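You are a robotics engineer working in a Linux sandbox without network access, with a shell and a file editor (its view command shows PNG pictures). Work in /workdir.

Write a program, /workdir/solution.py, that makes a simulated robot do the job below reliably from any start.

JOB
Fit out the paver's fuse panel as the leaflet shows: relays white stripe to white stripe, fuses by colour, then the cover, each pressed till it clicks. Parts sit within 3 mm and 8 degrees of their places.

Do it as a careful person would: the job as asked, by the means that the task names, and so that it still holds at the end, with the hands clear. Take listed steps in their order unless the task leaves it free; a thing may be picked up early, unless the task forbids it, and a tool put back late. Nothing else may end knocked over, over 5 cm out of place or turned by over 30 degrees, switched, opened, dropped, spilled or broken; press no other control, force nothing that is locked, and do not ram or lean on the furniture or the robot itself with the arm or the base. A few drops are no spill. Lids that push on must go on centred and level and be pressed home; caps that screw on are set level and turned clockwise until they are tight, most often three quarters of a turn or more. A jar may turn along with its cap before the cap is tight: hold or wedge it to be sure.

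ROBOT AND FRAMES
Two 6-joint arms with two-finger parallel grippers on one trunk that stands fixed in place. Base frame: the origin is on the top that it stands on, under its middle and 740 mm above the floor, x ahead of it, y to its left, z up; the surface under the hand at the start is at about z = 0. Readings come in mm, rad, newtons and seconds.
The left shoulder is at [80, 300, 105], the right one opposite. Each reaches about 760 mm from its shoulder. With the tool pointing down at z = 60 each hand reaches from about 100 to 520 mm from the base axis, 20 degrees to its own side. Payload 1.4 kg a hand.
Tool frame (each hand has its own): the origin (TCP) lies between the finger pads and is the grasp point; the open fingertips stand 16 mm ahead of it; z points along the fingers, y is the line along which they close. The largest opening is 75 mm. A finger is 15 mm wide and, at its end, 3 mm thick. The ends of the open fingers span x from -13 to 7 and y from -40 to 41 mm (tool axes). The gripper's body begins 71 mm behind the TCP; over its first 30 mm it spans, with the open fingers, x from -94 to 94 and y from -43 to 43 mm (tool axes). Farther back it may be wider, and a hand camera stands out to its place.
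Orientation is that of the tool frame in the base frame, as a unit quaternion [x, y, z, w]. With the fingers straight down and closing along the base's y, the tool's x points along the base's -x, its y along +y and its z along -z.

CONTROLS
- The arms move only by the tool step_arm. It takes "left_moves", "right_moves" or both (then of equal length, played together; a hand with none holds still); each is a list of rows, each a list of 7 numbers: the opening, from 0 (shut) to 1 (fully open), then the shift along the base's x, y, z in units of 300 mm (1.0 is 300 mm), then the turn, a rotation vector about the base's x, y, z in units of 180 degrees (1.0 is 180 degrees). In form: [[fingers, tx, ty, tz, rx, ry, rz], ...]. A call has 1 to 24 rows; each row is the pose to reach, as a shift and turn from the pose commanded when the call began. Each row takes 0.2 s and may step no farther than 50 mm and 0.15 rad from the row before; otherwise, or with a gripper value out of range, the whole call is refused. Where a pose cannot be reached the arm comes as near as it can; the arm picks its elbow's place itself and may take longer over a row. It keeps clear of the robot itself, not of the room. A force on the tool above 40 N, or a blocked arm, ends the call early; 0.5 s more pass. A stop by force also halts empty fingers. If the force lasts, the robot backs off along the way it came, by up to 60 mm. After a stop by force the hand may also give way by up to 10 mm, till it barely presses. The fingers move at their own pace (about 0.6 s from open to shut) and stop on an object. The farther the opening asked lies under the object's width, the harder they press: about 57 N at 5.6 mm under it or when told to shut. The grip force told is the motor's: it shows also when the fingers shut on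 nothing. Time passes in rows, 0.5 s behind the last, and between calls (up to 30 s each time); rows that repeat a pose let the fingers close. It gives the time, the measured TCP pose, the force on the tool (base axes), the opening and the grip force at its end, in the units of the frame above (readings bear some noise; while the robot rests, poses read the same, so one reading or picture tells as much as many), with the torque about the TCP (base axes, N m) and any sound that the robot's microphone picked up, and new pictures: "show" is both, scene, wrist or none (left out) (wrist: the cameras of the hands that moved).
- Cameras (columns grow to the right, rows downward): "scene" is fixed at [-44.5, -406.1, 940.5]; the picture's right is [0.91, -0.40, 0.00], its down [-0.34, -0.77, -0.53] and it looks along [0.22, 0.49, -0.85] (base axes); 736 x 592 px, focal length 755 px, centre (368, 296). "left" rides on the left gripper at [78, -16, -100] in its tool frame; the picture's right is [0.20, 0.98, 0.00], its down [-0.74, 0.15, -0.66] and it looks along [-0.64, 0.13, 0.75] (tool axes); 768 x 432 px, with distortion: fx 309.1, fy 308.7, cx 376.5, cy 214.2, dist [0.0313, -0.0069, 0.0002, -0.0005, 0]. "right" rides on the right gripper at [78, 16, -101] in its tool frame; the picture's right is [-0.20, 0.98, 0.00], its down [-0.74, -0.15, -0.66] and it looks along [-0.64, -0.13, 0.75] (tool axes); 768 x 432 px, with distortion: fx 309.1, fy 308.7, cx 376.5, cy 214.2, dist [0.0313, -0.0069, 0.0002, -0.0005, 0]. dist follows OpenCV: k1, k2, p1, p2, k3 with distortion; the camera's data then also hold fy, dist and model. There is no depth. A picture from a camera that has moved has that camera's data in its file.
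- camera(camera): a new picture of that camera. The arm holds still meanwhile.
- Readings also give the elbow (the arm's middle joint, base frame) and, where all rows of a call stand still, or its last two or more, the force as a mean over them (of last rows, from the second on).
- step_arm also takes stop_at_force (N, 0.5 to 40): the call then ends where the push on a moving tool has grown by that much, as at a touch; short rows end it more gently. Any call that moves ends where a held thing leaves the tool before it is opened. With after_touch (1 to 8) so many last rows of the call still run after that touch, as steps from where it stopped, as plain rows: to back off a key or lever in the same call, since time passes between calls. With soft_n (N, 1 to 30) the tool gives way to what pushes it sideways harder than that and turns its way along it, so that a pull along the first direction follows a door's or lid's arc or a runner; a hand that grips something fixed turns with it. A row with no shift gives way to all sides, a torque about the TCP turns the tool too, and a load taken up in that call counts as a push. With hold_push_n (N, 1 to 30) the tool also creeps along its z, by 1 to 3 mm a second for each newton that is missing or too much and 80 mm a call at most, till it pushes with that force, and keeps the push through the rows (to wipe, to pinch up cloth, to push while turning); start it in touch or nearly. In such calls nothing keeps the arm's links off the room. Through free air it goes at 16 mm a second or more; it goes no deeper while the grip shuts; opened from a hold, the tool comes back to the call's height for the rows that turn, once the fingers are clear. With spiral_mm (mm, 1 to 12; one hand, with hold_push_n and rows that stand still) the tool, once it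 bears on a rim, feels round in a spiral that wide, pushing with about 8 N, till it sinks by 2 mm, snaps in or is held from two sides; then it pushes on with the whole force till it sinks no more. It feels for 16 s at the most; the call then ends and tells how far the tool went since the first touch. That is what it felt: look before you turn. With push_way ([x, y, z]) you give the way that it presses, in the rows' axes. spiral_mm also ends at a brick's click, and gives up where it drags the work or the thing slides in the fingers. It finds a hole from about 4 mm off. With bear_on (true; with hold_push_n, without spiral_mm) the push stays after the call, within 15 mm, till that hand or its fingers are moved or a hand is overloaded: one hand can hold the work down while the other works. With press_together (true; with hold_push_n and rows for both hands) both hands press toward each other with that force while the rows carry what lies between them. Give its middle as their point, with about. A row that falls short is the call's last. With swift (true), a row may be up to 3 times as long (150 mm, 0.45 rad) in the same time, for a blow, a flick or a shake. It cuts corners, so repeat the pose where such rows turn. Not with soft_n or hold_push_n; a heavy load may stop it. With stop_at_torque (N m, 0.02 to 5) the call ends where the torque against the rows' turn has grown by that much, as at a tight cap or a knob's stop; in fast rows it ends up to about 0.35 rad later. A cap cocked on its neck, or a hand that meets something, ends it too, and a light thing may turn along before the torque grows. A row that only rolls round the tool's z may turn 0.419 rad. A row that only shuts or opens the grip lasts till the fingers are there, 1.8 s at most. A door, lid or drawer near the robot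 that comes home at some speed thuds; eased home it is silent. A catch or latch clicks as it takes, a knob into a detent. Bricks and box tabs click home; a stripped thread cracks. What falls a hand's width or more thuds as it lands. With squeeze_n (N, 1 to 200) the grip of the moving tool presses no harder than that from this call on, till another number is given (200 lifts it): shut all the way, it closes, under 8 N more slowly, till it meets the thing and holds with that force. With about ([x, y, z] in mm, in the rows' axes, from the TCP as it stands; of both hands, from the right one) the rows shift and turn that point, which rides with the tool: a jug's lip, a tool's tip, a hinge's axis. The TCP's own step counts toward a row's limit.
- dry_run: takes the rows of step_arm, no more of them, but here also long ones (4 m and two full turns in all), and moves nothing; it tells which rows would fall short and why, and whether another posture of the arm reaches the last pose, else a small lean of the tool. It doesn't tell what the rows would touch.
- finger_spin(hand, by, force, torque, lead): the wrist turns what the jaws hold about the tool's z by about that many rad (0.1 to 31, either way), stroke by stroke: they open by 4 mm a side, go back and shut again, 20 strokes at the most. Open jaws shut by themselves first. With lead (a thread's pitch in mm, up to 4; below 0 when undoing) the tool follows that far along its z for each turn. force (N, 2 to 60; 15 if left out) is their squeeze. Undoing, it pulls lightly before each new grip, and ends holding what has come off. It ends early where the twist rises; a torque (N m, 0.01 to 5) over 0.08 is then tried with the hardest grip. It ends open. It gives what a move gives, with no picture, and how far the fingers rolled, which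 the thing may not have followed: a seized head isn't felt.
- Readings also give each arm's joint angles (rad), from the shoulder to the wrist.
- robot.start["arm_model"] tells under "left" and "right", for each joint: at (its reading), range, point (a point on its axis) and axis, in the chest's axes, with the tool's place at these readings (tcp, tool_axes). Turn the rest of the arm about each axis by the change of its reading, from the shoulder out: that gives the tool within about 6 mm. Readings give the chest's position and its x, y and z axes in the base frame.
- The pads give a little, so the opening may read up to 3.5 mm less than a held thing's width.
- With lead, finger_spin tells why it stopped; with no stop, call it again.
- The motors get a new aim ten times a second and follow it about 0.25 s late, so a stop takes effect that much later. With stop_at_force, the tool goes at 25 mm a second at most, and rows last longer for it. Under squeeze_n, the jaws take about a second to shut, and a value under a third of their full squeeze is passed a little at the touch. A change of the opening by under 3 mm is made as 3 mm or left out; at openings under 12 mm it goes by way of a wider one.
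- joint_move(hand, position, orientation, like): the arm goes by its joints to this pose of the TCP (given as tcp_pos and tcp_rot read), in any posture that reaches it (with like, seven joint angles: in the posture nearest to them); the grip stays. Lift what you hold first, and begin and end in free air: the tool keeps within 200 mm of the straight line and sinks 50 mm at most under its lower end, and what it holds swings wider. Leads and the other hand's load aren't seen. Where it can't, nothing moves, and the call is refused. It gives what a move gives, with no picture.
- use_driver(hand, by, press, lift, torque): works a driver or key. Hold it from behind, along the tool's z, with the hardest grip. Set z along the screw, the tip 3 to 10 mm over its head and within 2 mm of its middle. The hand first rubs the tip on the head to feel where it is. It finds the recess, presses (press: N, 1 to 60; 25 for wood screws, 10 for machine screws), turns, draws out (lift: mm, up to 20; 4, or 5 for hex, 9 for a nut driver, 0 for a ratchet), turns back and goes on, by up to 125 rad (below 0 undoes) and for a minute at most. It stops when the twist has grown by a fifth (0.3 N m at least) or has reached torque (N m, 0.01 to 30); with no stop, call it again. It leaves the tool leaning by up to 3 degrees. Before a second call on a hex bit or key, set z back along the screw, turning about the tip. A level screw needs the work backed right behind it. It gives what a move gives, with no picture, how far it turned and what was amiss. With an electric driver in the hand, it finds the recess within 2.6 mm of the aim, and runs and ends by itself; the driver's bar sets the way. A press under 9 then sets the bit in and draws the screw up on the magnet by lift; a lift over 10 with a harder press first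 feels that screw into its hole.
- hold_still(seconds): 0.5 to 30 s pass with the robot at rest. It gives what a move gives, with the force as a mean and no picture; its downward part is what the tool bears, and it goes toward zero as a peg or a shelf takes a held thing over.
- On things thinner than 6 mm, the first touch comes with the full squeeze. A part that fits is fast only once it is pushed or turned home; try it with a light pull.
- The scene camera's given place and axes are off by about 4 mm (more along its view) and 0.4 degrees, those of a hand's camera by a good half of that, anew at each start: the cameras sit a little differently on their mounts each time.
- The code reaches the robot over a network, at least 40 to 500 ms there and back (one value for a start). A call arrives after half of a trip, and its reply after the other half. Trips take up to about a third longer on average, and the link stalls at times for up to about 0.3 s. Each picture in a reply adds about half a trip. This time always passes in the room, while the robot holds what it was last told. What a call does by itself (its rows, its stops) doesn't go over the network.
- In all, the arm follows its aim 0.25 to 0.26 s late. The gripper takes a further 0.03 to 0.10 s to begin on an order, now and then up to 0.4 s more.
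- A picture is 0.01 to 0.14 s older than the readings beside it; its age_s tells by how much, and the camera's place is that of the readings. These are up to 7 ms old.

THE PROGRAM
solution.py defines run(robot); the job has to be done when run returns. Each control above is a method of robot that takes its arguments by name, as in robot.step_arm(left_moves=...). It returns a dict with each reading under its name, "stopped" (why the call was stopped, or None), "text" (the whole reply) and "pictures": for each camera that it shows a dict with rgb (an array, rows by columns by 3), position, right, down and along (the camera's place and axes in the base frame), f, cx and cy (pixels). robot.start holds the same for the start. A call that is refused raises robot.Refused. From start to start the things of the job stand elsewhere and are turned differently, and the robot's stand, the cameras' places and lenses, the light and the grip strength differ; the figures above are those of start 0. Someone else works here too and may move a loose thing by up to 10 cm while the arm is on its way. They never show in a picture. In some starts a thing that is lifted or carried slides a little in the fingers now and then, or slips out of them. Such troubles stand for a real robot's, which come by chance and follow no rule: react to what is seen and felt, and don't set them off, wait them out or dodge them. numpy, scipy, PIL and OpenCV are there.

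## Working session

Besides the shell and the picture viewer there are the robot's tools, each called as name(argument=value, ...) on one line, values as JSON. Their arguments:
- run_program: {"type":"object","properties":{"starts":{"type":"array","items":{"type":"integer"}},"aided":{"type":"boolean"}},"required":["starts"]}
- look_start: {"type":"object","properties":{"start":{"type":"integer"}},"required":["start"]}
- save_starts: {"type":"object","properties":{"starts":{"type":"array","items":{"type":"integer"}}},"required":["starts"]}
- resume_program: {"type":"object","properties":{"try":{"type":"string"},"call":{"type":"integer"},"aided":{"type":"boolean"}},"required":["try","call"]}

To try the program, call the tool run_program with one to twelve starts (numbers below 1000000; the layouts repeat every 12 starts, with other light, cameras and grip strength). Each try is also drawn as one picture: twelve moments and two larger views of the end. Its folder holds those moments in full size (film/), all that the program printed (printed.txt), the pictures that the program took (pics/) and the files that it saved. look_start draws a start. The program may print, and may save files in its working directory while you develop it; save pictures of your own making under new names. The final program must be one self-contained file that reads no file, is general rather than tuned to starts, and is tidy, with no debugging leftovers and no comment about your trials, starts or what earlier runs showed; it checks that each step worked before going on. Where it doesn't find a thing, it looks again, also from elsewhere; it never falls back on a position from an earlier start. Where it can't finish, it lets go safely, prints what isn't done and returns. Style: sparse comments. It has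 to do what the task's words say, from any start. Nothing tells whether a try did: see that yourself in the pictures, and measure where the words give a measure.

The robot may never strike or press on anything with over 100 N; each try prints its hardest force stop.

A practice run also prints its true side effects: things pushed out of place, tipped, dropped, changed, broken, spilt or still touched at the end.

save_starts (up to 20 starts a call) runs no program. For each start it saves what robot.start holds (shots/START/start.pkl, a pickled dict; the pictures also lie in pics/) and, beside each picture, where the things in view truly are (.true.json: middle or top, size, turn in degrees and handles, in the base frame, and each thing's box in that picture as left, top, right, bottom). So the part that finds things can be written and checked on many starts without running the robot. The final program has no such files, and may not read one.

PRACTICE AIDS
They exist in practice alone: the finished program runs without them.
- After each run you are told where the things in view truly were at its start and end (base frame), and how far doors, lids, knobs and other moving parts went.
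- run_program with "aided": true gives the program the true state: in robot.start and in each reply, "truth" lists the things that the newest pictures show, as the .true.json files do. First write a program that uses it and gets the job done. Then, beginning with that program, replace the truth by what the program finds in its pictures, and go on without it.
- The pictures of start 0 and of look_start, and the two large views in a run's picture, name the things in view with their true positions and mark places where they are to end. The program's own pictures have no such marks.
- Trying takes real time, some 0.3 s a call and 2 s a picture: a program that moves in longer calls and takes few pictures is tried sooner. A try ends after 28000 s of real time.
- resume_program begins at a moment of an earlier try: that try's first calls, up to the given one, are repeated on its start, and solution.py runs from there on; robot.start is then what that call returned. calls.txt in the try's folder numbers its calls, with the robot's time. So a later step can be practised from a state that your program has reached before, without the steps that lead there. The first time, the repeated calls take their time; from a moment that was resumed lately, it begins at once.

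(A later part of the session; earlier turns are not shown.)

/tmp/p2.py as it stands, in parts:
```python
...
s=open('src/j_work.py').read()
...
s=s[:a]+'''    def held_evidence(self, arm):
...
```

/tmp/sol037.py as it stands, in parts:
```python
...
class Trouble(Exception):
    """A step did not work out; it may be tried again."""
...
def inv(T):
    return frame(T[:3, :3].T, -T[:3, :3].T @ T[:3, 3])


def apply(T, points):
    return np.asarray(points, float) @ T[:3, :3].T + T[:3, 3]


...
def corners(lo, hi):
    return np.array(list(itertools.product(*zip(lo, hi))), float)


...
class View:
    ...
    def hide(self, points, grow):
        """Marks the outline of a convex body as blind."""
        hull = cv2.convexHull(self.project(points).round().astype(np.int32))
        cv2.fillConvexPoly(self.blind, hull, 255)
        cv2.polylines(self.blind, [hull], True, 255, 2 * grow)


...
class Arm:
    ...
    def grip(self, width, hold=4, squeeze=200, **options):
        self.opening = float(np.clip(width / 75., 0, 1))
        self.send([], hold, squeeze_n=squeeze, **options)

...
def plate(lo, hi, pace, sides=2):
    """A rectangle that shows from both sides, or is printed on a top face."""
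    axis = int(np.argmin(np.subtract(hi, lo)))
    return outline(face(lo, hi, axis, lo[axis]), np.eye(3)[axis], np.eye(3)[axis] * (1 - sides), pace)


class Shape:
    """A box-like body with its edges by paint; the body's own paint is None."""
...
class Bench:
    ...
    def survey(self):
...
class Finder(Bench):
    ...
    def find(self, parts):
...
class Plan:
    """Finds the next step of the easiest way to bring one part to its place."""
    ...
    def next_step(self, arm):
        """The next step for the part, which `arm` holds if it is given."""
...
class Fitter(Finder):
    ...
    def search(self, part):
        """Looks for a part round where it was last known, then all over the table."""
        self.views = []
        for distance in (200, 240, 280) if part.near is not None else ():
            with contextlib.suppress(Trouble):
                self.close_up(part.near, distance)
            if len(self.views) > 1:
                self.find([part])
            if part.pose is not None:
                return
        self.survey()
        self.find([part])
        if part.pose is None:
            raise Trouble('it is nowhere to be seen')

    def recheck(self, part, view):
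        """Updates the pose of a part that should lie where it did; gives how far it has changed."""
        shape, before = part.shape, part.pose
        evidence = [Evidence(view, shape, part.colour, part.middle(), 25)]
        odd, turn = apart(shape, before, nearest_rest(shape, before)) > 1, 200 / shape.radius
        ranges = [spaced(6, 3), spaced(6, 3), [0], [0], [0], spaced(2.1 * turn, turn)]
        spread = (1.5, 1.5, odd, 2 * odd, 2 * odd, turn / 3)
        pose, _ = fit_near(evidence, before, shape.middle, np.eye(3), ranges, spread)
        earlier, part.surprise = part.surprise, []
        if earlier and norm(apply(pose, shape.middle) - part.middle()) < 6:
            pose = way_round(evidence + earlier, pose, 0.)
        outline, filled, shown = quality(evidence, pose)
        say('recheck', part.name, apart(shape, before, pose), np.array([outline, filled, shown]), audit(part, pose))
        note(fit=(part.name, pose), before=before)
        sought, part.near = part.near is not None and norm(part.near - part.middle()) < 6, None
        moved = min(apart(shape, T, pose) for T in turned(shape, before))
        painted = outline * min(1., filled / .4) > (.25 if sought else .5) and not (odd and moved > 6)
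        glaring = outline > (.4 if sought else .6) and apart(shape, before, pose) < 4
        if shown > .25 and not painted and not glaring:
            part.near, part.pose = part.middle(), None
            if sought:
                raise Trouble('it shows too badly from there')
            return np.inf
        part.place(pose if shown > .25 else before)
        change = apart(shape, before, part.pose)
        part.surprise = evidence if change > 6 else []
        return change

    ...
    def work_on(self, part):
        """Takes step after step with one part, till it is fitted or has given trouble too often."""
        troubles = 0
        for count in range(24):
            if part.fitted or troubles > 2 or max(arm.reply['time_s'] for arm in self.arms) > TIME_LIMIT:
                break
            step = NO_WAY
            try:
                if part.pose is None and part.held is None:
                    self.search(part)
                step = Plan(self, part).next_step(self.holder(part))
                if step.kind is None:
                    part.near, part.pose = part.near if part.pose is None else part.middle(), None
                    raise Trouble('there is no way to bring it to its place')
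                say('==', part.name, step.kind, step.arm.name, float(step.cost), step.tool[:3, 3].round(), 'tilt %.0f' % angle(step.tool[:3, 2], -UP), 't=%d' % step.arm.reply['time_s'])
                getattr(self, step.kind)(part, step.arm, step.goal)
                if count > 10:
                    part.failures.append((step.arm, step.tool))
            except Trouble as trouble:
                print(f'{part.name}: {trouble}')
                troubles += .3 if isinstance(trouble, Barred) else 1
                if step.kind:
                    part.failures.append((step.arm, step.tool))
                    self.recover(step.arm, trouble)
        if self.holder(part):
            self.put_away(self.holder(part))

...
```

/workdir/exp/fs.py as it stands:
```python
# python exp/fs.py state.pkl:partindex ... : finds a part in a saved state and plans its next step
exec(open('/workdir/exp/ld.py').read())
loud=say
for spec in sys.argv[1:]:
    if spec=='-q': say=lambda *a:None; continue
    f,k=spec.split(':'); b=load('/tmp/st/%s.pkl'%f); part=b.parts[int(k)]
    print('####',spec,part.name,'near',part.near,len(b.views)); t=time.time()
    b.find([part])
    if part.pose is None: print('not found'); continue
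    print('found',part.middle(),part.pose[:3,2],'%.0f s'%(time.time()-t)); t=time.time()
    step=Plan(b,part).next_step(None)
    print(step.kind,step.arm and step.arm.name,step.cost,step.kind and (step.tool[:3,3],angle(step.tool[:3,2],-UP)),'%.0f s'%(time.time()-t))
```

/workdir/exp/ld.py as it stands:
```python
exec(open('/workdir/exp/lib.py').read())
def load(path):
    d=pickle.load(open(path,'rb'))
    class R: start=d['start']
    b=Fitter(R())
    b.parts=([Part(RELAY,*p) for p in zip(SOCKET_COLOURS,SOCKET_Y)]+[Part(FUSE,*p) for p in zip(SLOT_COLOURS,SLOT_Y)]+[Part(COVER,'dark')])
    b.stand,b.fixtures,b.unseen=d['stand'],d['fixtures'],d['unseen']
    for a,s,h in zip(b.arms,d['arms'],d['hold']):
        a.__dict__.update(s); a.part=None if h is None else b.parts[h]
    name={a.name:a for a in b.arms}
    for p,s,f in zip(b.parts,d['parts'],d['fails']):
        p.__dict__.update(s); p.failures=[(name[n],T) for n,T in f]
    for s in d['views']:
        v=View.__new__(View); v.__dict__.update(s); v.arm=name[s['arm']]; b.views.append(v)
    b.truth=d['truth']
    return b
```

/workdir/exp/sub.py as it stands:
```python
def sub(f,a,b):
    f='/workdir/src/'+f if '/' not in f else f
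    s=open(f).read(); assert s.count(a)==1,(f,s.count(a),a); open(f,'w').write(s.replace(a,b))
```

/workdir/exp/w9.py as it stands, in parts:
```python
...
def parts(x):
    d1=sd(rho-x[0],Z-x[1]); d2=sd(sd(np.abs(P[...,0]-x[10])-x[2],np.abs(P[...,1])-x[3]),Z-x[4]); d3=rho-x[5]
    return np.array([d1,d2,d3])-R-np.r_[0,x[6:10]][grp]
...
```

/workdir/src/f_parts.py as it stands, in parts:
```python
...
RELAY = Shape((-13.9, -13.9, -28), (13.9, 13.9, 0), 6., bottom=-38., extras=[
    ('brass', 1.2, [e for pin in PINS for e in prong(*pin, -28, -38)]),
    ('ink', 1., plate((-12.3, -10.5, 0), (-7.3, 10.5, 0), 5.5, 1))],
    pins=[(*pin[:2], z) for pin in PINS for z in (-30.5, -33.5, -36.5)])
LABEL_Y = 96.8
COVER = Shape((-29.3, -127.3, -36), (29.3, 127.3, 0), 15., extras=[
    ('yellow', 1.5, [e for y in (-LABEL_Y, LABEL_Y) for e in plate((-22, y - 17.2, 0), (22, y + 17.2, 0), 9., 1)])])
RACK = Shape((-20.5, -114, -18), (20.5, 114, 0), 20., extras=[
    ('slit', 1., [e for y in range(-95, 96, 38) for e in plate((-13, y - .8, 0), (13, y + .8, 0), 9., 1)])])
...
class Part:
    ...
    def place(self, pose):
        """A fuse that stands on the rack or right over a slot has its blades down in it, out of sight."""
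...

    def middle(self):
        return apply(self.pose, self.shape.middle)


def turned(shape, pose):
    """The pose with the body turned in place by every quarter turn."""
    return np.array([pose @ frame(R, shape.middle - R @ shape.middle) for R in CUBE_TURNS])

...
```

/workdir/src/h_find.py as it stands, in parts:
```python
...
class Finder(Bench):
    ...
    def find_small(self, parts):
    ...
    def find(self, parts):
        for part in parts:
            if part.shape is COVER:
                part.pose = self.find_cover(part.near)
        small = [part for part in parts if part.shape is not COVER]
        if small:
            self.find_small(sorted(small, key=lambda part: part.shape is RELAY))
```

```bash
cd /workdir; export OMP_NUM_THREADS=1 OPENBLAS_NUM_THREADS=1; cat exp/sub.py; python - <<'E'
exec(open('exp/sub.py').read())
sub('src/j_work.py',"""        self.survey()
        self.find([part])
        if part.pose is None:
            raise Trouble('it is nowhere to be seen')
""","""        self.survey()
        self.find([part])
        if part.pose is None:
            # It may have pushed another part aside and lie in its place.
            loose = [other for other in self.parts if other.shape is not COVER and not other.fitted]
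            for other in loose:
                other.lose()
            self.find([other for other in loose if other.held is None])
        if part.pose is None:
            raise Trouble('it is nowhere to be seen')
""")
sub('src/f_parts.py',"""    def middle(self):
        return apply(self.pose, self.shape.middle)
""","""    def middle(self):
        return apply(self.pose, self.shape.middle)

    def lose(self):
        if self.pose is not None:
            self.near, self.pose = self.middle(), None
""")
sub('src/j_work.py',"""            part.near, part.pose = part.middle(), None
            if sought:""","""            part.lose()
            if sought:""")
sub('src/j_work.py',"""            part.near, part.pose = part.middle(), None
            arm.grip(opening)""","""            part.lose()
            arm.grip(opening)""")
sub('src/j_work.py',"""                    part.near, part.pose = part.near if part.pose is None else part.middle(), None
""","""                    part.lose()
""")
E
cat > /tmp/t2.py <<'E'
exec(open('/workdir/exp/ld.py').read())
say=lambda *a:None
for f in sys.argv[1:]:
    b=load('/tmp/st/%s.pkl'%f); t=time.time()
    loose=[o for o in b.parts if o.shape is not COVER and not o.fitted]
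    for o in loose: o.lose()
    b.find(loose)
    print(f,len(b.views),'%.0f s'%(time.time()-t))
    for p in b.parts: print('  ',p.name,p.fitted,None if p.pose is None else apply(inv(b.stand),p.middle()).round(),p.near)
    t=time.time(); step=Plan(b,b.parts[1]).next_step(None); print(step.kind,step.cost,'%.0f s'%(time.time()-t))
E
python exp/rs.py /tmp/sol037.py 37:128:195 /tmp/st/s128 > /tmp/a.log 2>&1 & python /tmp/t2.py s120_f254; wait; python /tmp/t2.py s128_f195
```

```text
def sub(f,a,b):
    f='/workdir/src/'+f if '/' not in f else f
    s=open(f).read(); assert s.count(a)==1,(f,s.count(a),a); open(f,'w').write(s.replace(a,b))
s120_f254 22 29 s
   grey relay False [227. 327.  14.] [-102.96  176.92   13.9 ]
   brown relay False [104.  80.  14.] [-39.57  58.33  36.  ]
   grey relay False [134. 169.  14.] [-196.14   19.22   13.9 ]
   orange fuse False [ 332. -107.    4.] [   1.79 -256.96    4.1 ]
   yellow fuse False [67. 90.  4.] [-240.93  -58.32    4.1 ]
   green fuse False [75. 11.  4.] [-255.41 -138.43    4.1 ]
   blue fuse False [ 198. -138.   28.] [-132.25 -288.26   27.04]
   green fuse False [173.  77.   4.] [-157.38  -72.37    4.1 ]
   red fuse False [ 127. -192.    4.] [-202.74 -341.93    4.1 ]
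   cover False [239. 436.  18.] None
take 4.799073310819876 4 s
s128_f195 20 25 s
   grey relay False [147. 204.  14.] [-183.56  153.91   13.9 ]
   brown relay False [244. 174.  14.] [-0.69 60.11 36.  ]
   grey relay False [224. 211.  14.] [-97.03 146.98  13.9 ]
   orange fuse False [143. -97.   4.] [-186.88 -146.87    4.1 ]
   yellow fuse False [156.  62.   4.] [-174.07   11.26    4.1 ]
   green fuse False [ 265. -114.    4.] [ -65.81 -163.85    4.1 ]
   blue fuse False [ 323. -181.    4.] [  -7.13 -231.59    4.1 ]
   green fuse False [257. -46.   7.] [-73.47 -96.34   6.89]
   red fuse False [ 129. -176.    4.] [-201.16 -226.59    4.1 ]
   cover False [240. 356.  18.] None
take 5.951678550103699 2 s
```

```bash
cd /workdir; for s in 122 125 131; do echo == $s; grep -n -E "no way|DROP|==|nowhere" runs/037_start$s/say.txt | cut -c1-160 | tail -14; done
```

```text
== 122
545:[804] == yellow fuse take left 0.59 [-107.    3.   17.] tilt 0 t=1418
556:[815] == yellow fuse pivot left 0.58 [ 48. -25.  54.] tilt 45 t=1434
557:[817] DROP yellow fuse panel [-26.  -8.  84.] [ 0.5  -0.11 -0.86]
565:[825] == yellow fuse take right 0.72 [-129.  -11.   21.] tilt 0 t=1253
572:[839] == yellow fuse take right 0.62 [-136.  -16.   17.] tilt 0 t=1488
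585:[850] == yellow fuse pivot right 0.69 [  45. -100.   55.] tilt 50 t=1507
594:[860] == yellow fuse insert right 0.30 [  0. -43.  68.] tilt 18 t=1529
606:[881] == green fuse take right 2.26 [ -39. -282.   17.] tilt 0 t=1557
619:[893] == green fuse set_down right 2.23 [-177.   39.   19.] tilt 2 t=1576
624:[902] == green fuse take left 0.52 [-177.   39.   17.] tilt 0 t=1465
635:[918] == green fuse pivot left 0.49 [ 48. -50.  53.] tilt 46 t=1625
636:[922] DROP green fuse panel [ 37. -41.  99.] [ 0.74 -0.03 -0.68]
667:green fuse: there is no way to bring it to its place
671:[933] == green fuse take right 3.10 [ 91. -73.  32.] tilt 30 t=1604
== 125
573:[668] == green fuse take right 5.45 [84. -7. 18.] tilt 22 t=1333
584:[682] == green fuse set_down right 2.21 [-33. 216.  21.] tilt 17 t=1361
589:[691] == green fuse take right 0.45 [-15. 223.  17.] tilt 0 t=1379
600:[701] == green fuse pivot right 0.45 [46.  0. 55.] tilt 47 t=1396
610:[712] == green fuse insert right 0.05 [ -0. -45.  68.] tilt 14 t=1421
623:[735] == yellow fuse take right 0.81 [-177.  -61.   17.] tilt 0 t=1459
634:[745] == yellow fuse pivot right 0.53 [ 47. -25.  54.] tilt 47 t=1478
635:[747] DROP yellow fuse panel [ -9. -39.  92.] [-0.64  0.06  0.77]
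683:[754] == yellow fuse take left 4.60 [ 97. 369.  53.] tilt 0 t=885
736:[770] == yellow fuse take left 6.32 [151. 215.  53.] tilt 1 t=1548
777:yellow fuse: there is no way to bring it to its place
827:[782] == yellow fuse take right 3.35 [155. 210.  64.] tilt 30 t=1521
849:yellow fuse: there is no way to bring it to its place
969:[846] == yellow fuse take right 2.86 [ -1. -30.  63.] tilt 12 t=1781
== 131
664:[769] == yellow fuse take right 1.20 [-212. -101.   19.] tilt 15 t=1441
675:[786] == yellow fuse pivot right 0.45 [ 45. -50.  57.] tilt 40 t=1467
676:[788] DROP yellow fuse panel [ -5. -59.  71.] [-0.61 -0.03  0.79]
682:[796] == yellow fuse take right 1.83 [ 30. -61.  54.] tilt 0 t=1488
695:[809] == yellow fuse pivot right 0.51 [ 46. -75.  54.] tilt 46 t=1508
704:[823] == yellow fuse insert right 0.08 [ -0. -42.  67.] tilt 19 t=1531
719:[848] == green fuse take right 0.14 [-115. -119.   45.] tilt 0 t=1563
732:[859] == green fuse insert right 0.01 [ -0. -94.  66.] tilt 1 t=1578
733:[861] DROP green fuse panel [-40. -95.  86.] [-0.   -1.    0.01]
739:[868] == green fuse take right 5.07 [ -82. -113.   17.] tilt 2 t=1594
751:[881] == green fuse set_down right 2.13 [-148.   12.   19.] tilt 3 t=1626
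757:[890] == green fuse take right 0.47 [-136.    3.   17.] tilt 0 t=1640
768:[906] == green fuse pivot right 1.65 [  48. -100.   53.] tilt 48 t=1661
777:[925] == green fuse insert right 0.09 [  1. -98.  66.] tilt 22 t=1684
```

```bash
cd /workdir; sed -n '635,850p' runs/037_start125/say.txt | grep -v " try " | cut -c1-150 | awk 'NR<=130'; grep -n "no way" runs/037_start131/say.txt
```

```text
[747] DROP yellow fuse panel [ -9. -39.  92.] [-0.64  0.06  0.77]
yellow fuse: dropped on purpose
[752] sight right reach 0.38 [-0.05  0.27  0.02 -0.11  0.14 -0.07]
[754] sight right reach 0.55 [-0.11  0.   -0.36  0.13  0.03 -0.02]
[754]   fit yellow fuse [  6.61 -29.37  50.72] [0.98 0.18 0.02] 2 0.57 0.74
[754]   fit yellow fuse [ 49.23 -48.73   4.3 ] [-0.59  0.58  0.56] 2 0.31 0.42
[754]   fit yellow fuse [24.7  -5.76 28.41] [0.85 0.11 0.52] 2 0.28 0.41
[754]   fit yellow fuse [ 11.57 -21.14  43.31] [0.99 0.05 0.13] 2 0.37 0.47
[754]   fit yellow fuse [124.24 477.57   4.1 ] [-0.33  0.94  0.  ] 1 0.56 0.97
[754]   fit yellow fuse [118.52 446.45  15.18] [-0.32  0.94 -0.09] 1 0.71 0.97
[754]   fit yellow fuse [188.  265.2   4.1] [-0.98 -0.22  0.  ] 1 0.46 1.00
[754]   fit yellow fuse [204.46 270.78   4.1 ] [0.96 0.28 0.  ] 1 0.43 1.00
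[754]   fit yellow fuse [191.48 253.23  12.16] [0.97 0.2  0.13] 1 0.46 1.00
[754]   fit yellow fuse [210.16 279.08   0.05] [-0.95 -0.32  0.06] 1 0.50 1.00
[754]   fit yellow fuse [172.78 229.23  23.31] [ 0.25 -0.96 -0.12] 1 0.54 1.00
[754]   fit yellow fuse [ 96.01 375.25  38.9 ] [-0.22  0.97 -0.13] 1 0.77 0.96
[754]   fit yellow fuse [148.54 189.49  42.89] [-0.3   0.96 -0.01] 1 0.60 1.00
[754]   fit yellow fuse [153.46 198.03  38.7 ] [-0.27  0.96  0.01] 1 0.59 1.00
[754]   fit yellow fuse [185.68 258.49   8.15] [-0.98 -0.16 -0.14] 1 0.50 1.00
[754]   fit yellow fuse [ 83.77 333.53  53.12] [-0.31  0.94 -0.18] 1 0.77 0.94
[754]   fit yellow fuse [136.97 170.77  52.17] [-0.29  0.95 -0.04] 1 0.60 1.00
[754]   fit yellow fuse [ 84.88 336.96  51.95] [-0.31  0.93 -0.17] 1 0.77 0.94
[754]   fit yellow fuse [135.38 168.16  53.46] [-0.3   0.95 -0.04] 1 0.60 1.00
[754]   fit yellow fuse [108.79 415.45  25.5 ] [-0.25  0.96 -0.11] 1 0.76 0.97
[754] == yellow fuse take left 4.60 [ 97. 369.  53.] tilt 0 t=885
[763]   reset [ 0.51  0.86  0.94 -1.31  0.87  0.82]
[764]   way round 164.58 [171. 171. 165.]
[764] recheck yellow fuse 5.78 [0.37 1.   1.  ] err [ 94.9 403.6 -10. ] tilt 100/89
[770] sight left reach 2.94 [ 0.71  0.55 -0.72 -0.02 -0.01  0.06]
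[770]   fit yellow fuse [ 83.31 382.67  10.12] [-0.95 -0.31 -0.09] 2 0.18 0.68
[770]   fit yellow fuse [109.49 389.5   38.22] [0.95 0.31 0.05] 2 0.36 1.00
[770]   fit yellow fuse [ 95.07 377.22  34.62] [ 0.27 -0.95 -0.15] 2 0.37 1.00
[770]   fit yellow fuse [109.48 389.48  38.19] [0.95 0.31 0.05] 2 0.37 1.00
[770]   fit yellow fuse [124.55 378.37   2.02] [-0.93 -0.18  0.32] 1 0.49 1.00
[770]   fit yellow fuse [167.59 153.66   3.53] [-0.17  0.64 -0.75] 1 0.61 1.00
[770]   fit yellow fuse [189.81 158.82   2.25] [ 0.13 -0.73  0.67] 1 0.48 1.00
[770]   fit yellow fuse [187.31 162.32   5.4 ] [-0.23  0.91 -0.33] 1 0.65 1.00
[770]   fit yellow fuse [ 11.13 -34.02  43.63] [-0.37 -0.93  0.04] 1 0.42 0.80
[770]   fit yellow fuse [167.18 154.71   4.43] [-0.23  0.91 -0.34] 1 0.67 1.00
[770]   fit yellow fuse [ 20.81 -13.78  54.52] [-0.39 -0.92 -0.  ] 1 0.42 0.78
[770]   fit yellow fuse [161.28 210.43  39.73] [-0.27  0.96 -0.03] 1 0.61 1.00
[770]   fit yellow fuse [148.39 207.33  40.23] [ 0.28 -0.96  0.02] 2 0.58 1.00
[770]   fit yellow fuse [ -8.39 -59.31  36.53] [ 0.99  0.1  -0.06] 1 0.40 0.54
[770]   fit yellow fuse [151.3  228.82  52.96] [-0.27  0.96  0.07] 1 0.66 1.00
[770]   fit yellow fuse [ -39.31 -119.66    8.82] [-0.09  0.94 -0.32] 1 0.33 0.69
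[770]   fit yellow fuse [  4.1  -49.05  39.72] [-0.35 -0.93  0.03] 1 0.42 0.95
[770]   fit yellow fuse [141.85 224.68  52.19] [ 0.32 -0.94 -0.07] 2 0.44 0.82
[770]   fit yellow fuse [ -30.69 -102.83   21.51] [0.03 0.08 1.  ] 1 0.35 0.58
[770]   fit yellow fuse [150.3  202.12  36.8 ] [-0.28  0.96 -0.05] 1 0.64 1.00
[770]   fit yellow fuse [ -56.12 -139.88   -0.66] [-0.31  0.81 -0.5 ] 1 0.28 0.53
[770]   fit yellow fuse [-103.19  214.21    3.95] [-0.6  -0.62  0.51] 1 0.17 0.12
[770]   fit yellow fuse [-30.18 -91.14  24.04] [-0.34  0.9  -0.28] 1 0.34 0.59
[770]   fit yellow fuse [-64.02 239.87  24.91] [ 0.86  0.11 -0.5 ] 1 0.30 0.00
[770] == yellow fuse take left 6.32 [151. 215.  53.] tilt 1 t=1548
[773]   reset [-0.49  1.43 -1.18 -0.82  1.19  0.81]
[774]   way round 175.69 [176. 176. 162.]
[774] recheck yellow fuse 3.21 [0.38 1.   1.  ] err [149.3 245.2 -10. ] tilt 89/89
[776] sight left reach 1.63 [ 2.1   2.74  1.87  0.06 -0.11 -0.07]
[778]   fit yellow fuse [165.58 199.64  32.9 ] [ 0.32 -0.94 -0.13] 2 0.37 1.00
[778]   fit yellow fuse [146.33 202.83  38.69] [-0.95 -0.3  -0.01] 2 0.43 1.00
[778]   fit yellow fuse [161.71 211.16  37.85] [-0.31  0.94  0.14] 2 0.35 1.00
[778]   fit yellow fuse [150.54 173.83   4.1 ] [ 0.28 -0.96  0.  ] 2 0.25 0.55
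[778]   fit yellow fuse [188.5  215.97   4.38] [ 0.3  -0.95  0.09] 2 0.36 0.41
[778]   fit yellow fuse [146.3  202.85  38.72] [-0.95 -0.3  -0.01] 2 0.43 1.00
[778]   fit yellow fuse [170.79 192.38   6.37] [0.9  0.32 0.3 ] 2 0.23 0.96
[778]   fit yellow fuse [199.23 205.99   3.56] [ 0.79  0.19 -0.58] 2 0.26 0.42
[778]   fit yellow fuse [ 10.05 -39.28  44.67] [-0.3  -0.92 -0.24] 1 0.51 0.98
[778]   fit yellow fuse [ -4.93 -61.04  39.62] [ 1.    0.05 -0.07] 1 0.42 0.82
[778]   fit yellow fuse [22.27 -6.62 58.76] [ 0.03 -0.02 -1.  ] 1 0.37 0.97
[778]   fit yellow fuse [  3.62 -35.33  52.73] [ 0.92 -0.38 -0.12] 1 0.41 0.86
[778]   fit yellow fuse [ -38.21 -138.61    9.45] [-0.06  0.99 -0.16] 1 0.39 0.88
[778]   fit yellow fuse [ -26.24 -111.2    22.56] [-0.28 -0.73 -0.62] 1 0.43 0.89
[778]   fit yellow fuse [-94.15 233.42   3.52] [-0.46  0.75 -0.47] 1 0.28 0.15
[778]   fit yellow fuse [-67.43 247.43  26.27] [ 0.04 -0.99 -0.16] 1 0.26 0.12
[778]   fit yellow fuse [-12.   -79.73  32.3 ] [ 0.93 -0.36 -0.12] 1 0.40 0.88
[778]   fit yellow fuse [-44.42 238.54  41.55] [-0.83  0.43 -0.36] 1 0.35 0.05
yellow fuse: there is no way to bring it to its place
[782] sight left reach 1.97 [ 1.31  0.16 -0.03 -0.06  0.11 -0.02]
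[782]   fit yellow fuse [133.39 184.18   3.37] [-0.71 -0.08  0.7 ] 2 0.30 0.46
[782]   fit yellow fuse [165.67 208.32  36.66] [-0.93 -0.25  0.28] 2 0.39 1.00
[782]   fit yellow fuse [148.89 206.6   35.66] [-0.32  0.94  0.1 ] 2 0.36 1.00
[782]   fit yellow fuse [153.85 209.86  53.6 ] [0.91 0.27 0.32] 2 0.41 1.00
[782]   fit yellow fuse [184.45 206.45   4.45] [0.74 0.29 0.61] 2 0.32 0.52
[782]   fit yellow fuse [192.78 191.74  -3.42] [-0.11  0.9  -0.42] 2 0.38 0.52
[782]   fit yellow fuse [134.3  185.85   5.4 ] [-0.81 -0.12  0.57] 2 0.31 0.44
[782]   fit yellow fuse [152.34 196.36  34.92] [ 0.31 -0.93 -0.17] 2 0.34 1.00
[782]   fit yellow fuse [  7.12 -38.61  43.29] [0.27 0.93 0.24] 1 0.45 0.96
[782]   fit yellow fuse [117.89 403.66   4.1 ] [ 0.29 -0.96  0.  ] 1 0.33 1.00
[782]   fit yellow fuse [ -56.83 -135.37   -1.98] [-0.15 -0.02  0.99] 1 0.39 0.88
[782]   fit yellow fuse [108.83 386.53  36.74] [-0.87 -0.42  0.26] 1 0.56 1.00
[782]   fit yellow fuse [ -9.17 -56.05  36.53] [ 1.    0.05 -0.07] 1 0.42 0.72
[782]   fit yellow fuse [ -45.09 -115.71    8.7 ] [-0.15 -0.03  0.99] 1 0.38 0.87
[782]   fit yellow fuse [ 89.49 379.22  38.7 ] [-0.95 -0.32 -0.01] 1 0.45 1.00
[782]   fit yellow fuse [108.77 386.38  36.93] [-0.87 -0.42  0.26] 1 0.56 1.00
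[782]   fit yellow fuse [ 22.2  -13.81  59.25] [-0.59 -0.71 -0.38] 1 0.54 0.96
[782]   fit yellow fuse [-33.38 -95.78  19.9 ] [-0.16 -0.02  0.99] 1 0.36 0.87
[782]   fit yellow fuse [160.79 189.28  16.54] [-0.23  0.77 -0.59] 2 0.31 1.00
[782]   fit yellow fuse [ 95.37 412.21   2.05] [-0.3   0.86  0.42] 1 0.39 1.00
[782]   fit yellow fuse [113.79 419.47   0.15] [-0.27  0.84  0.47] 1 0.35 1.00
[782]   fit yellow fuse [ 88.   368.72  51.7 ] [-0.94 -0.33  0.06] 1 0.39 1.00
[782]   fit yellow fuse [-15.18 -65.84  35.03] [ 0.82 -0.54 -0.17] 1 0.41 0.86
[782]   fit yellow fuse [-99.57 226.47   5.09] [ 0.74 -0.56 -0.37] 1 0.21 0.06
[782] == yellow fuse take right 3.35 [155. 210.  64.] tilt 30 t=1521
[791]   reset [ 0.46  1.28 -1.09 -1.1  -1.27 -0.73]
[792]   way round 221.78 [222. 222. 179.]
[792] recheck yellow fuse 12.71 [0.54 1.   1.  ] err [138.2 233.1   0.1] tilt 72/89
[796]   fit yellow fuse [184.2  174.96   5.72] [-0.54  0.65  0.53] 1 0.52 1.00
[796]   fit yellow fuse [202.24 178.58   3.03] [-0.64  0.59  0.49] 2 0.40 0.85
[796]   fit yellow fuse [166.61 206.02  35.04] [ 0.95  0.29 -0.08] 2 0.36 1.00
[796]   fit yellow fuse [146.51 201.29  37.63] [-0.95 -0.29  0.07] 2 0.37 1.00
[796]   fit yellow fuse [166.6  206.    35.04] [ 0.95  0.29 -0.08] 2 0.36 1.00
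[796]   fit yellow fuse [146.5  201.27  37.63] [-0.95 -0.29  0.07] 2 0.37 1.00
[796]   fit yellow fuse [144.22 203.34  41.09] [0.93 0.33 0.14] 2 0.24 0.96
[796]   fit yellow fuse [182.87 200.82  18.44] [0.82 0.25 0.51] 2 0.24 0.61
[796]   fit yellow fuse [167.23 228.89   4.1 ] [-0.31  0.95  0.  ] 2 0.20 0.51
yellow fuse: there is no way to bring it to its place
565:green fuse: there is no way to bring it to its place
594:green fuse: there is no way to bring it to its place
641:green fuse: there is no way to bring it to its place
658:green fuse: there is no way to bring it to its place
663:green fuse: there is no way to bring it to its place
```

```bash
cd /workdir; sed -n '/^class View/,/^def [a-z]/p' src/a_geom.py; grep -n "def blinkered" -A22 src/c_arm.py; sed -n '1,75p' src/e_fit.py
```

```text
class View:
    """A picture with its lens and the best estimate of its camera's pose."""

    def __init__(self, picture):
        self.rgb = np.ascontiguousarray(picture['rgb'], np.uint8)
        self.size = np.array(self.rgb.shape[1::-1])
        self.f = np.array([picture['f'], picture.get('fy', picture['f'])], float)
        self.c = np.array([picture['cx'], picture['cy']], float)
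        self.dist = np.array(picture.get('dist', np.zeros(5)), float)
        axes = np.array([picture['right'], picture['down'], picture['along']], float).T
        self.read = frame(Rotation.from_matrix(axes).as_matrix(), picture['position'])
        self.pose = self.read
        self.blind = np.zeros(self.rgb.shape[:2], np.uint8)

    def project(self, points, pose=None):
        X = apply(inv(self.pose if pose is None else pose), points)
        z = np.maximum(X[..., 2], 5.)
        x, y = X[..., 0] / z, X[..., 1] / z
        k1, k2, p1, p2, k3 = self.dist
        r = np.minimum(x * x + y * y, 3.)
        g = 1 + r * (k1 + r * (k2 + r * k3))
        u = x * g + 2 * p1 * x * y + p2 * (r + 2 * x * x)
        v = y * g + 2 * p2 * x * y + p1 * (r + 2 * y * y)
        return np.stack([u, v], -1) * self.f + self.c

    def sample(self, pixels, image=None, border=0):
        image, shape = self.rgb if image is None else image, np.shape(pixels)[:-1]
        count = math.prod(shape)
        rows = np.zeros((count // 256 + 1, 256, 2), np.float32)
        rows.reshape(-1, 2)[:count] = np.reshape(pixels, (-1, 2))
        out = cv2.remap(image, rows, None, cv2.INTER_LINEAR, borderValue=(border,) * 4)
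        return out.reshape(-1, *image.shape[2:])[:count].reshape(shape + image.shape[2:]).astype(np.float32)

    def sees(self, pixels):
        return self.sample(pixels, self.blind, 255) == 0

    def hide(self, points, grow):
        """Marks the outline of a convex body as blind."""
        hull = cv2.convexHull(self.project(points).round().astype(np.int32))
        cv2.fillConvexPoly(self.blind, hull, 255)
        cv2.polylines(self.blind, [hull], True, 255, 2 * grow)


def grid(xs, ys, z):
281:    def blinkered(self, picture, width, grow):
282-        view = View(picture)
283-        view.arm, view.q, view.pose = self, self.q, self.eye()
284-        for piece in hand_pieces(width):
285-            view.hide(piece, grow)
286-        view.pose = self.pose() @ self.eye()
287-        return view
288-
289-    def view(self):
290-        """The picture of the last reply, or a new one."""
291-        picture = self.reply['pictures'].pop(self.name, None)
292-        return self.blinkered(picture or self.robot.camera(camera=self.name)['pictures'][self.name], self.width, 2)


# ---------------------------------------------------------------- shapes in pictures

def ramp(value, none, full):
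    return np.clip((value - none) / (full - none), 0, 1)


def paint_masks(view, window=np.s_[:, :]):
    """For each paint, a function that tells how much each pixel looks like it."""
    def tints(rgb):
        r, g, b = np.moveaxis(np.log(rgb.astype(np.float32) + 4), -1, 0)
        return r - g, b - g, g, .55 * r + .28 * g - .83 * b, .83 * r - 1.38 * g + .55 * b

    _, _, light, warm, off = tints(view.rgb[::6, ::6])
    wood = (warm > .12) & (warm < .6) & (np.abs(off + .03) < .1) & (light > 3.9)
    usual = (4.75, .28, -.03)
    if wood.sum() > 200:
        wood &= warm > np.percentile(warm[wood], 80) - .12
        usual = [np.median(tint[wood]) for tint in (light, warm, off)]
    red, blue, light, warm, off = tints(cv2.GaussianBlur(view.rgb[window], (0, 0), .8))
    light, warm, off = light - usual[0], warm - usual[1], off - usual[2]
    neutral = ramp(warm, -.08, -.18) * ramp(np.abs(off), .16, .1) * ramp(blue, .36, .26)
    return dict(
        red=lambda: ramp(red, .5, .7) * ramp(blue, -.55, -.38),
        orange=lambda: ramp(red, .36, .48) * ramp(blue, -.45, -.62),
        yellow=lambda: ramp(blue, -.52, -.72) * ramp(np.abs(red - .14), .26, .16),
        green=lambda: ramp(red, -.18, -.38) * ramp(blue, 0, -.16),
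        blue=lambda: ramp(blue, .34, .5),
        brown=lambda: ramp(off, .045, .1) * ramp(off, .42, .3) * ramp(warm, .7, .45),
        grey=lambda: neutral * ramp(light, -.95, -.65),
        brass=lambda: ramp(warm + .3 * np.maximum(light, 0), .13, .27) * ramp(np.abs(off + .12), .22, .15),
        steel=lambda: ramp(warm, -.02, -.14) * ramp(np.abs(off), .2, .12) * ramp(blue, .36, .26),
        pale=lambda: ramp(warm, -.02, -.12) * ramp(np.abs(off), .16, .1) * ramp(light, -.05, .2),
        dark=lambda: ramp(warm, -.05, -.15) * ramp(np.abs(off), .2, .12) * ramp(light, .35, 0),
        ink=lambda: light,
        slit=lambda: -light)


def outline(points, front, back, pace):
    """The edges round a face as (from, to, its normal, the next face's normal), cut into short runs."""
    points = np.array(points, float)
    if np.cross(points[1] - points[0], points[2] - points[1]) @ front < 0:
        points = points[::-1]
    edges = []
    for a, b in zip(points, np.roll(points, -1, 0)):
        stops = np.linspace(a, b, math.ceil(norm(b - a) / pace) + 1)
        beyond = unit(np.cross(b - a, front)) if back is None else back
        edges += [(c, d, front, beyond) for c, d in zip(stops, stops[1:])]
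    return edges


def face(lo, hi, axis, level):
    points = corners(np.delete(lo, axis), np.delete(hi, axis))[[0, 1, 3, 2]]
    return np.insert(points, axis, level, axis=1)


def solid(lo, hi, pace):
    faces = [(face(lo, hi, k, end[k]), way * np.eye(3)[k]) for k in range(3) for way, end in ((-1, lo), (1, hi))]
    return [e for points, normal in faces for e in outline(points, normal, None, pace) if tuple(e[2]) > tuple(e[3])]


def plate(lo, hi, pace, sides=2):
    """A rectangle that shows from both sides, or is printed on a top face."""
    axis = int(np.argmin(np.subtract(hi, lo)))
    return outline(face(lo, hi, axis, lo[axis]), np.eye(3)[axis], np.eye(3)[axis] * (1 - sides), pace)


class Shape:
    """A box-like body with its edges by paint; the body's own paint is None."""

    def __init__(self, lo, hi, pace, extras=(), bottom=None, pins=()):
        pieces = [(None, 1., solid(lo, hi, pace)), *extras]
        self.lo, self.hi = np.array(lo, float), np.array(hi, float)
        self.middle, self.half = (self.lo + self.hi) / 2, (self.hi - self.lo) / 2
```

```bash
cd /workdir; sed -n '525,665p' runs/037_start131/say.txt | grep -v " try " | cut -c1-150 | grep -v "fit green fuse.* 0\.[0-3][0-9] [01]\.[0-9]*$"; echo; sed -n '636,690p' runs/037_start122/say.txt | grep -v " try " | cut -c1-150
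```

```text
[650]   way round 352.56 [353. 353. 232.]
[650]   way round 353.59 [354. 354. 230.]
[650] measure green fuse 1.20 lean 88 [-3.3  0.  15. ] 0.90 err [ 0.5 -0.4 -0.6] tilt 88/89
[650] == green fuse pivot right 0.46 [ 46. -50.  57.] tilt 46 t=1106
[652] DROP green fuse panel [-14. -36.  77.] [-0.53 -0.14  0.84]
green fuse: dropped on purpose
[658] sight right reach 0.71 [-0.42  0.56 -0.23 -0.1   0.1   0.02]
[660] sight right reach 0.89 [ 0.27 -0.22  0.25  0.04 -0.04 -0.06]
[660]   fit green fuse [-51.94 -44.63  15.55] [ 0.05 -0.02 -1.  ] 1 0.79 1.00
[660] == green fuse drag right 3.35 [-77. -57.  40.] tilt 3 t=1127
[663]   reset [-0.71  1.19  0.31 -0.98 -1.05 -1.13]
[664] sight right reach 0.82 [-0.13 -0.67  0.42  0.02  0.1   0.07]
[664]   way round 208.98 [209. 209. 192.]
[664] recheck green fuse 3.63 [0.59 0.99 1.  ] 
[665]   down 20 [ 0.96  0.23 -1.85 -0.22 -0.04 -0.2 ]
[668]   down 6 [ 0.02  0.67 -1.62  0.2   0.19  0.03]
[669]   touched [-0.87 -0.27 -5.22 -0.    0.   -0.  ] -5.00
[670]   dragged [33.21 15.5  -3.97 -0.01  0.01 -0.  ] [35.84 16.36  0.  ] [-7.7, -5.6, -1.2]
[679] sight right reach 0.72 [ 0.49  1.15 -0.5  -0.02 -0.09  0.06]
[681] sight right reach 0.79 [-0.22  0.2   0.02  0.23 -0.04  0.12]
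[689] sight right reach 0.83 [-0.38 -0.03 -0.02 -0.06  0.14  0.05]
[722] sight left reach 2.40 [ 0.38 -0.12  0.49 -0.04  0.12  0.15]
[732] sight left reach 1.80 [ 0.1   0.4  -0.59 -0.13 -0.23  0.12]
[732] views 19 uncovered 57 of 871
[732]   fit green fuse [-33.93 -45.83  20.79] [-0.05 -0.04 -1.  ] 4 0.59 0.91
[732] == green fuse drag right 9.44 [-34. -85.  45.] tilt 4 t=1231
[741]   reset [ 0.42  0.88  0.71 -1.09 -1.04 -0.95]
[742] sight right reach 0.60 [-0.53 -0.47 -0.03 -0.07  0.03  0.03]
[742]   way round 143.38 [144. 144. 143.]
[742] recheck green fuse 1.80 [0.76 0.98 0.93] err [0.5 0.  0.5] tilt 178/180
[743]   down 20 [-0.23 -0.76 -1.9  -0.47  0.46 -0.09]
[744]   down 6 [ 0.45 -0.65 -1.24 -0.43  0.47 -0.08]
[745]   touched [ 1.03  1.52 -2.06  0.   -0.    0.  ] -5.00
[746]   dragged [-0.55 46.94 -3.47 -0.01 -0.   -0.  ] [ 0.02 48.8   0.  ] [-4.5, -6.5, -0.5]
[749] sight right reach 0.64 [ 0.13  0.03  0.13  0.09 -0.05 -0.01]
[751] sight right reach 0.88 [ 0.78  0.3   0.29 -0.05 -0.04 -0.12]
[751]   fit green fuse [-33.88  -7.56  19.64] [-0.03 -0.02 -1.  ] 2 0.60 1.00
green fuse: there is no way to bring it to its place
[753] sight right reach 0.62 [ 0.41 -0.02  0.03 -0.03  0.05 -0.03]
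[755] sight right reach 0.50 [-0.39 -0.1  -0.62  0.09 -0.02  0.09]
[755]   fit green fuse [-33.46  -7.67  20.13] [-0.03  0.   -1.  ] 2 0.56 0.94
[755]   fit green fuse [-33.43  -7.67  20.2 ] [-0.03  0.01 -1.  ] 2 0.56 0.94
[755]   fit green fuse [-115.1  -116.54   28.67] [ 0.01 -0.05 -1.  ] 1 0.69 1.00
[755]   fit green fuse [-115.1  -116.56   28.65] [ 0.01 -0.05 -1.  ] 2 0.69 1.00
[755]   fit green fuse [276.03 407.41  37.3 ] [-0.41  0.91 -0.08] 1 0.62 0.51
[755]   fit green fuse [268.38 392.91  41.84] [-0.45  0.89 -0.08] 1 0.62 0.50
green fuse: there is no way to bring it to its place
[759] sight right reach 0.77 [-0.04  0.42  0.69  0.19 -0.03  0.06]
[759]   fit green fuse [-103.97 -114.47   37.58] [ 0.96 -0.09 -0.28] 1 1.02 0.98
[759]   fit green fuse [-129.86 -122.59   12.79] [0.1  0.02 0.99] 1 0.73 1.00
[759]   fit green fuse [-119.6  -119.25   23.6 ] [0.   0.02 1.  ] 1 0.80 1.00
[759]   fit green fuse [-160.36 -128.24   -6.06] [-0.99 -0.09  0.11] 1 0.45 0.99
[761] sight right reach 0.74 [-0.45  0.07 -0.49  0.05  0.02  0.02]
[761]   fit green fuse [-33.97  -7.67  20.44] [ 0.01 -0.01 -1.  ] 3 0.44 0.70
[761]   fit green fuse [-103.97 -114.47   37.58] [ 0.96 -0.09 -0.28] 1 1.02 0.98
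[761]   fit green fuse [-129.86 -122.59   12.79] [0.1  0.02 0.99] 1 0.73 1.00
[761]   fit green fuse [-119.6  -119.25   23.6 ] [0.   0.02 1.  ] 1 0.80 1.00
[761]   fit green fuse [275.29 415.64  36.49] [-0.51  0.86 -0.05] 1 0.57 0.38
[761]   fit green fuse [263.88 400.66  39.15] [-0.91  0.4   0.13] 1 0.47 0.28
[761]   fit green fuse [-160.36 -128.24   -6.06] [-0.99 -0.09  0.11] 1 0.45 0.99
green fuse: there is no way to bring it to its place
[763] sight right reach 0.70 [ 0.37 -0.85  0.45 -0.11  0.11 -0.01]
[765] sight right reach 0.68 [-0.47 -0.12 -0.66  0.2   0.01  0.06]
[765]   fit green fuse [-33.82  -6.31  19.59] [-0.04 -0.02 -1.  ] 2 0.57 0.91
[765]   fit green fuse [ 22.45 -94.53  36.77] [ 0.21 -0.93 -0.32] 1 0.53 0.53
[765]   fit green fuse [275.52 377.06  41.73] [-0.52  0.85 -0.05] 1 0.62 0.39
green fuse: there is no way to bring it to its place
[767] sight right reach 0.57 [-0.11 -0.33 -0.07  0.04  0.04  0.1 ]
[769] sight right reach 0.74 [ 0.22  0.15 -0.23 -0.01  0.03 -0.08]
[769]   fit green fuse [-33.49  -7.39  20.46] [-0.03  0.   -1.  ] 2 0.61 1.00
green fuse: there is no way to bring it to its place
[769] == yellow fuse take right 1.20 [-212. -101.   19.] tilt 15 t=1441
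[772]   reset [-0.83 -0.55  0.85  1.12 -1.29 -1.11]

[922] DROP green fuse panel [ 37. -41.  99.] [ 0.74 -0.03 -0.68]
green fuse: dropped on purpose
[929] sight left reach 0.92 [-0.41 -0.09  0.02 -0.02  0.02  0.11]
[929]   fit green fuse [100.61 -78.16  12.56] [ 0.84  0.42 -0.35] 2 0.40 0.85
[929]   fit green fuse [  5.5  -56.9   39.89] [ 1.   -0.01  0.05] 2 0.43 0.93
[929]   fit green fuse [  3.1  -49.    51.88] [-0.25  0.15  0.96] 2 0.42 0.94
[929]   fit green fuse [-29.69 -79.46  26.39] [-0.3  -0.88 -0.36] 1 0.51 0.85
[929]   fit green fuse [ 77.92 -60.22  45.51] [ 0.04 -1.    0.08] 2 0.41 0.31
[929]   fit green fuse [-44.85 -92.27  13.76] [-0.32 -0.89 -0.33] 1 0.45 0.84
[929]   fit green fuse [  12.38 -101.28   37.14] [1.   0.04 0.07] 2 0.35 0.21
[929]   fit green fuse [-20.84 -70.68  34.97] [-0.31 -0.87 -0.38] 1 0.53 0.82
[929]   fit green fuse [105.05 -66.82  24.53] [ 0.85  0.38 -0.37] 2 0.40 0.82
[929]   fit green fuse [ 97.95 -82.1    6.73] [ 0.78  0.42 -0.46] 2 0.35 0.79
[929]   fit green fuse [105.22 -66.3   25.07] [ 0.85  0.39 -0.35] 2 0.40 0.81
[929]   fit green fuse [ 21.61 -44.33  53.12] [ 0.94 -0.14 -0.3 ] 2 0.31 0.28
[929]   fit green fuse [113.83 -45.31  46.65] [ 0.87  0.34 -0.35] 2 0.33 0.48
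[929]   fit green fuse [ -60.01 -105.69    0.42] [-0.33 -0.89 -0.31] 1 0.41 0.86
green fuse: there is no way to bring it to its place
[931] sight left reach 0.73 [-0.01  0.9  -0.31 -0.04 -0.02  0.16]
[933]   fit green fuse [102.12 -73.34  18.83] [ 0.68  0.01 -0.73] 2 0.71 0.99
[933] == green fuse take right 3.10 [ 91. -73.  32.] tilt 30 t=1604
[942]   reset [ 0.72  0.94 -0.45 -1.01  1.14  0.93]
[943]   way round 220.66 [221. 221. 203.]
[943] recheck green fuse 1.45 [0.89 0.96 1.  ] err [-1.3 -0.4  0.1] tilt 138/136
[945]   down 26 [ 0.1  -0.23  0.97  0.28  0.05  0.  ]
[946]   down 13 [ 0.3  -0.42  1.16  0.34 -0.29  0.03]
[948]   down 0 [-0.52  0.08  1.63  0.21  0.16 -0.09]
[949] gripped 7.00 7.40
[950]   way round 176.62 [177. 177. 144.]
[950]   way round 173.96 [174. 174. 143.]
[950] measure green fuse 2.46 lean 165 [-6.3  0.5 30.2] 0.66 err [ 0.2 -0.6 -0.9] tilt 137/137
[955]   reset [-0.42  1.09  0.61 -1.25 -1.06  0.85]
[957]   down 16 [ 0.99  0.51  0.05 -0.14  0.03  0.05]
[958]   down 4 [ 0.3   0.22  0.25 -0.1   0.11  0.05]
Not fitted: grey relay, blue fuse, green fuse, red fuse, cover
```

```bash
cd /workdir; export OMP_NUM_THREADS=1 OPENBLAS_NUM_THREADS=1; python - <<'E'
exec(open('exp/sub.py').read())
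sub('h_find.py',"""            self.find_small(sorted(small, key=lambda part: part.shape is RELAY))
""","""            self.find_small(sorted(small, key=lambda part: part.shape is RELAY))

    def lookalikes(self, part):
        \"\"\"The corners of the other things that are known to have a part's colour.\"\"\"
        for other in self.parts:
            if other.pose is not None and other.name == part.name:
                yield apply(other.pose, corners(other.shape.lo, other.shape.hi))
            elif other.pose is not None and other.shape is COVER and part.colour == 'yellow':
                yield from (apply(other.pose, corners(*label)) for label in LABELS)

    def find_again(self, part):
        views, self.views = self.views, [copy.copy(view) for view in self.views]
        for view in self.views:
            view.blind = view.blind.copy()
            for body in self.lookalikes(part):
                if apply(inv(view.pose), body)[:, 2].min() > 30:
                    view.hide(body, 3)
        self.find([part])
        self.views = views
""")
sub('f_parts.py',"""COVER = Shape((-29.3, -127.3, -36), (29.3, 127.3, 0), 15., extras=[
    ('yellow', 1.5, [e for y in (-LABEL_Y, LABEL_Y) for e in plate((-22, y - 17.2, 0), (22, y + 17.2, 0), 9., 1)])])
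""","""LABELS = [((-22, y - 17.2, 0), (22, y + 17.2, 0)) for y in (-LABEL_Y, LABEL_Y)]
COVER = Shape((-29.3, -127.3, -36), (29.3, 127.3, 0), 15., extras=[
    ('yellow', 1.5, [e for label in LABELS for e in plate(*label, 9., 1)])])
""")
sub('j_work.py',"""            if len(self.views) > 1:
                self.find([part])
""","""            if len(self.views) > 1:
                self.find_again(part)
""")
sub('j_work.py',"""        self.survey()
        self.find([part])
        if part.pose is None:
            # It""","""        self.survey()
        self.find_again(part)
        if part.pose is None:
            # It""")
E
sed -i 's/b.find(\[part\])/b.find_again(part)/' exp/fs.py
(python exp/rs.py /tmp/sol037.py 37:125:754,770 /tmp/st/s125 > /tmp/a.log 2>&1 &  python exp/rs.py /tmp/sol037.py 37:131:660,732,755,761,769 /tmp/st/s131 > /tmp/b.log 2>&1; wait); ls /tmp/st | grep -E "s125|s131"
```

```text
s125_f352.pkl
s125_f368.pkl
s125_f754.pkl
s125_f770.pkl
s125_p352.pkl
s125_p368.pkl
s125_p754.pkl
s125_p770.pkl
s131_f660.pkl
s131_f732.pkl
s131_f755.pkl
s131_f761.pkl
s131_f769.pkl
s131_p660.pkl
s131_p732.pkl
s131_p755.pkl
s131_p761.pkl
s131_p769.pkl
```

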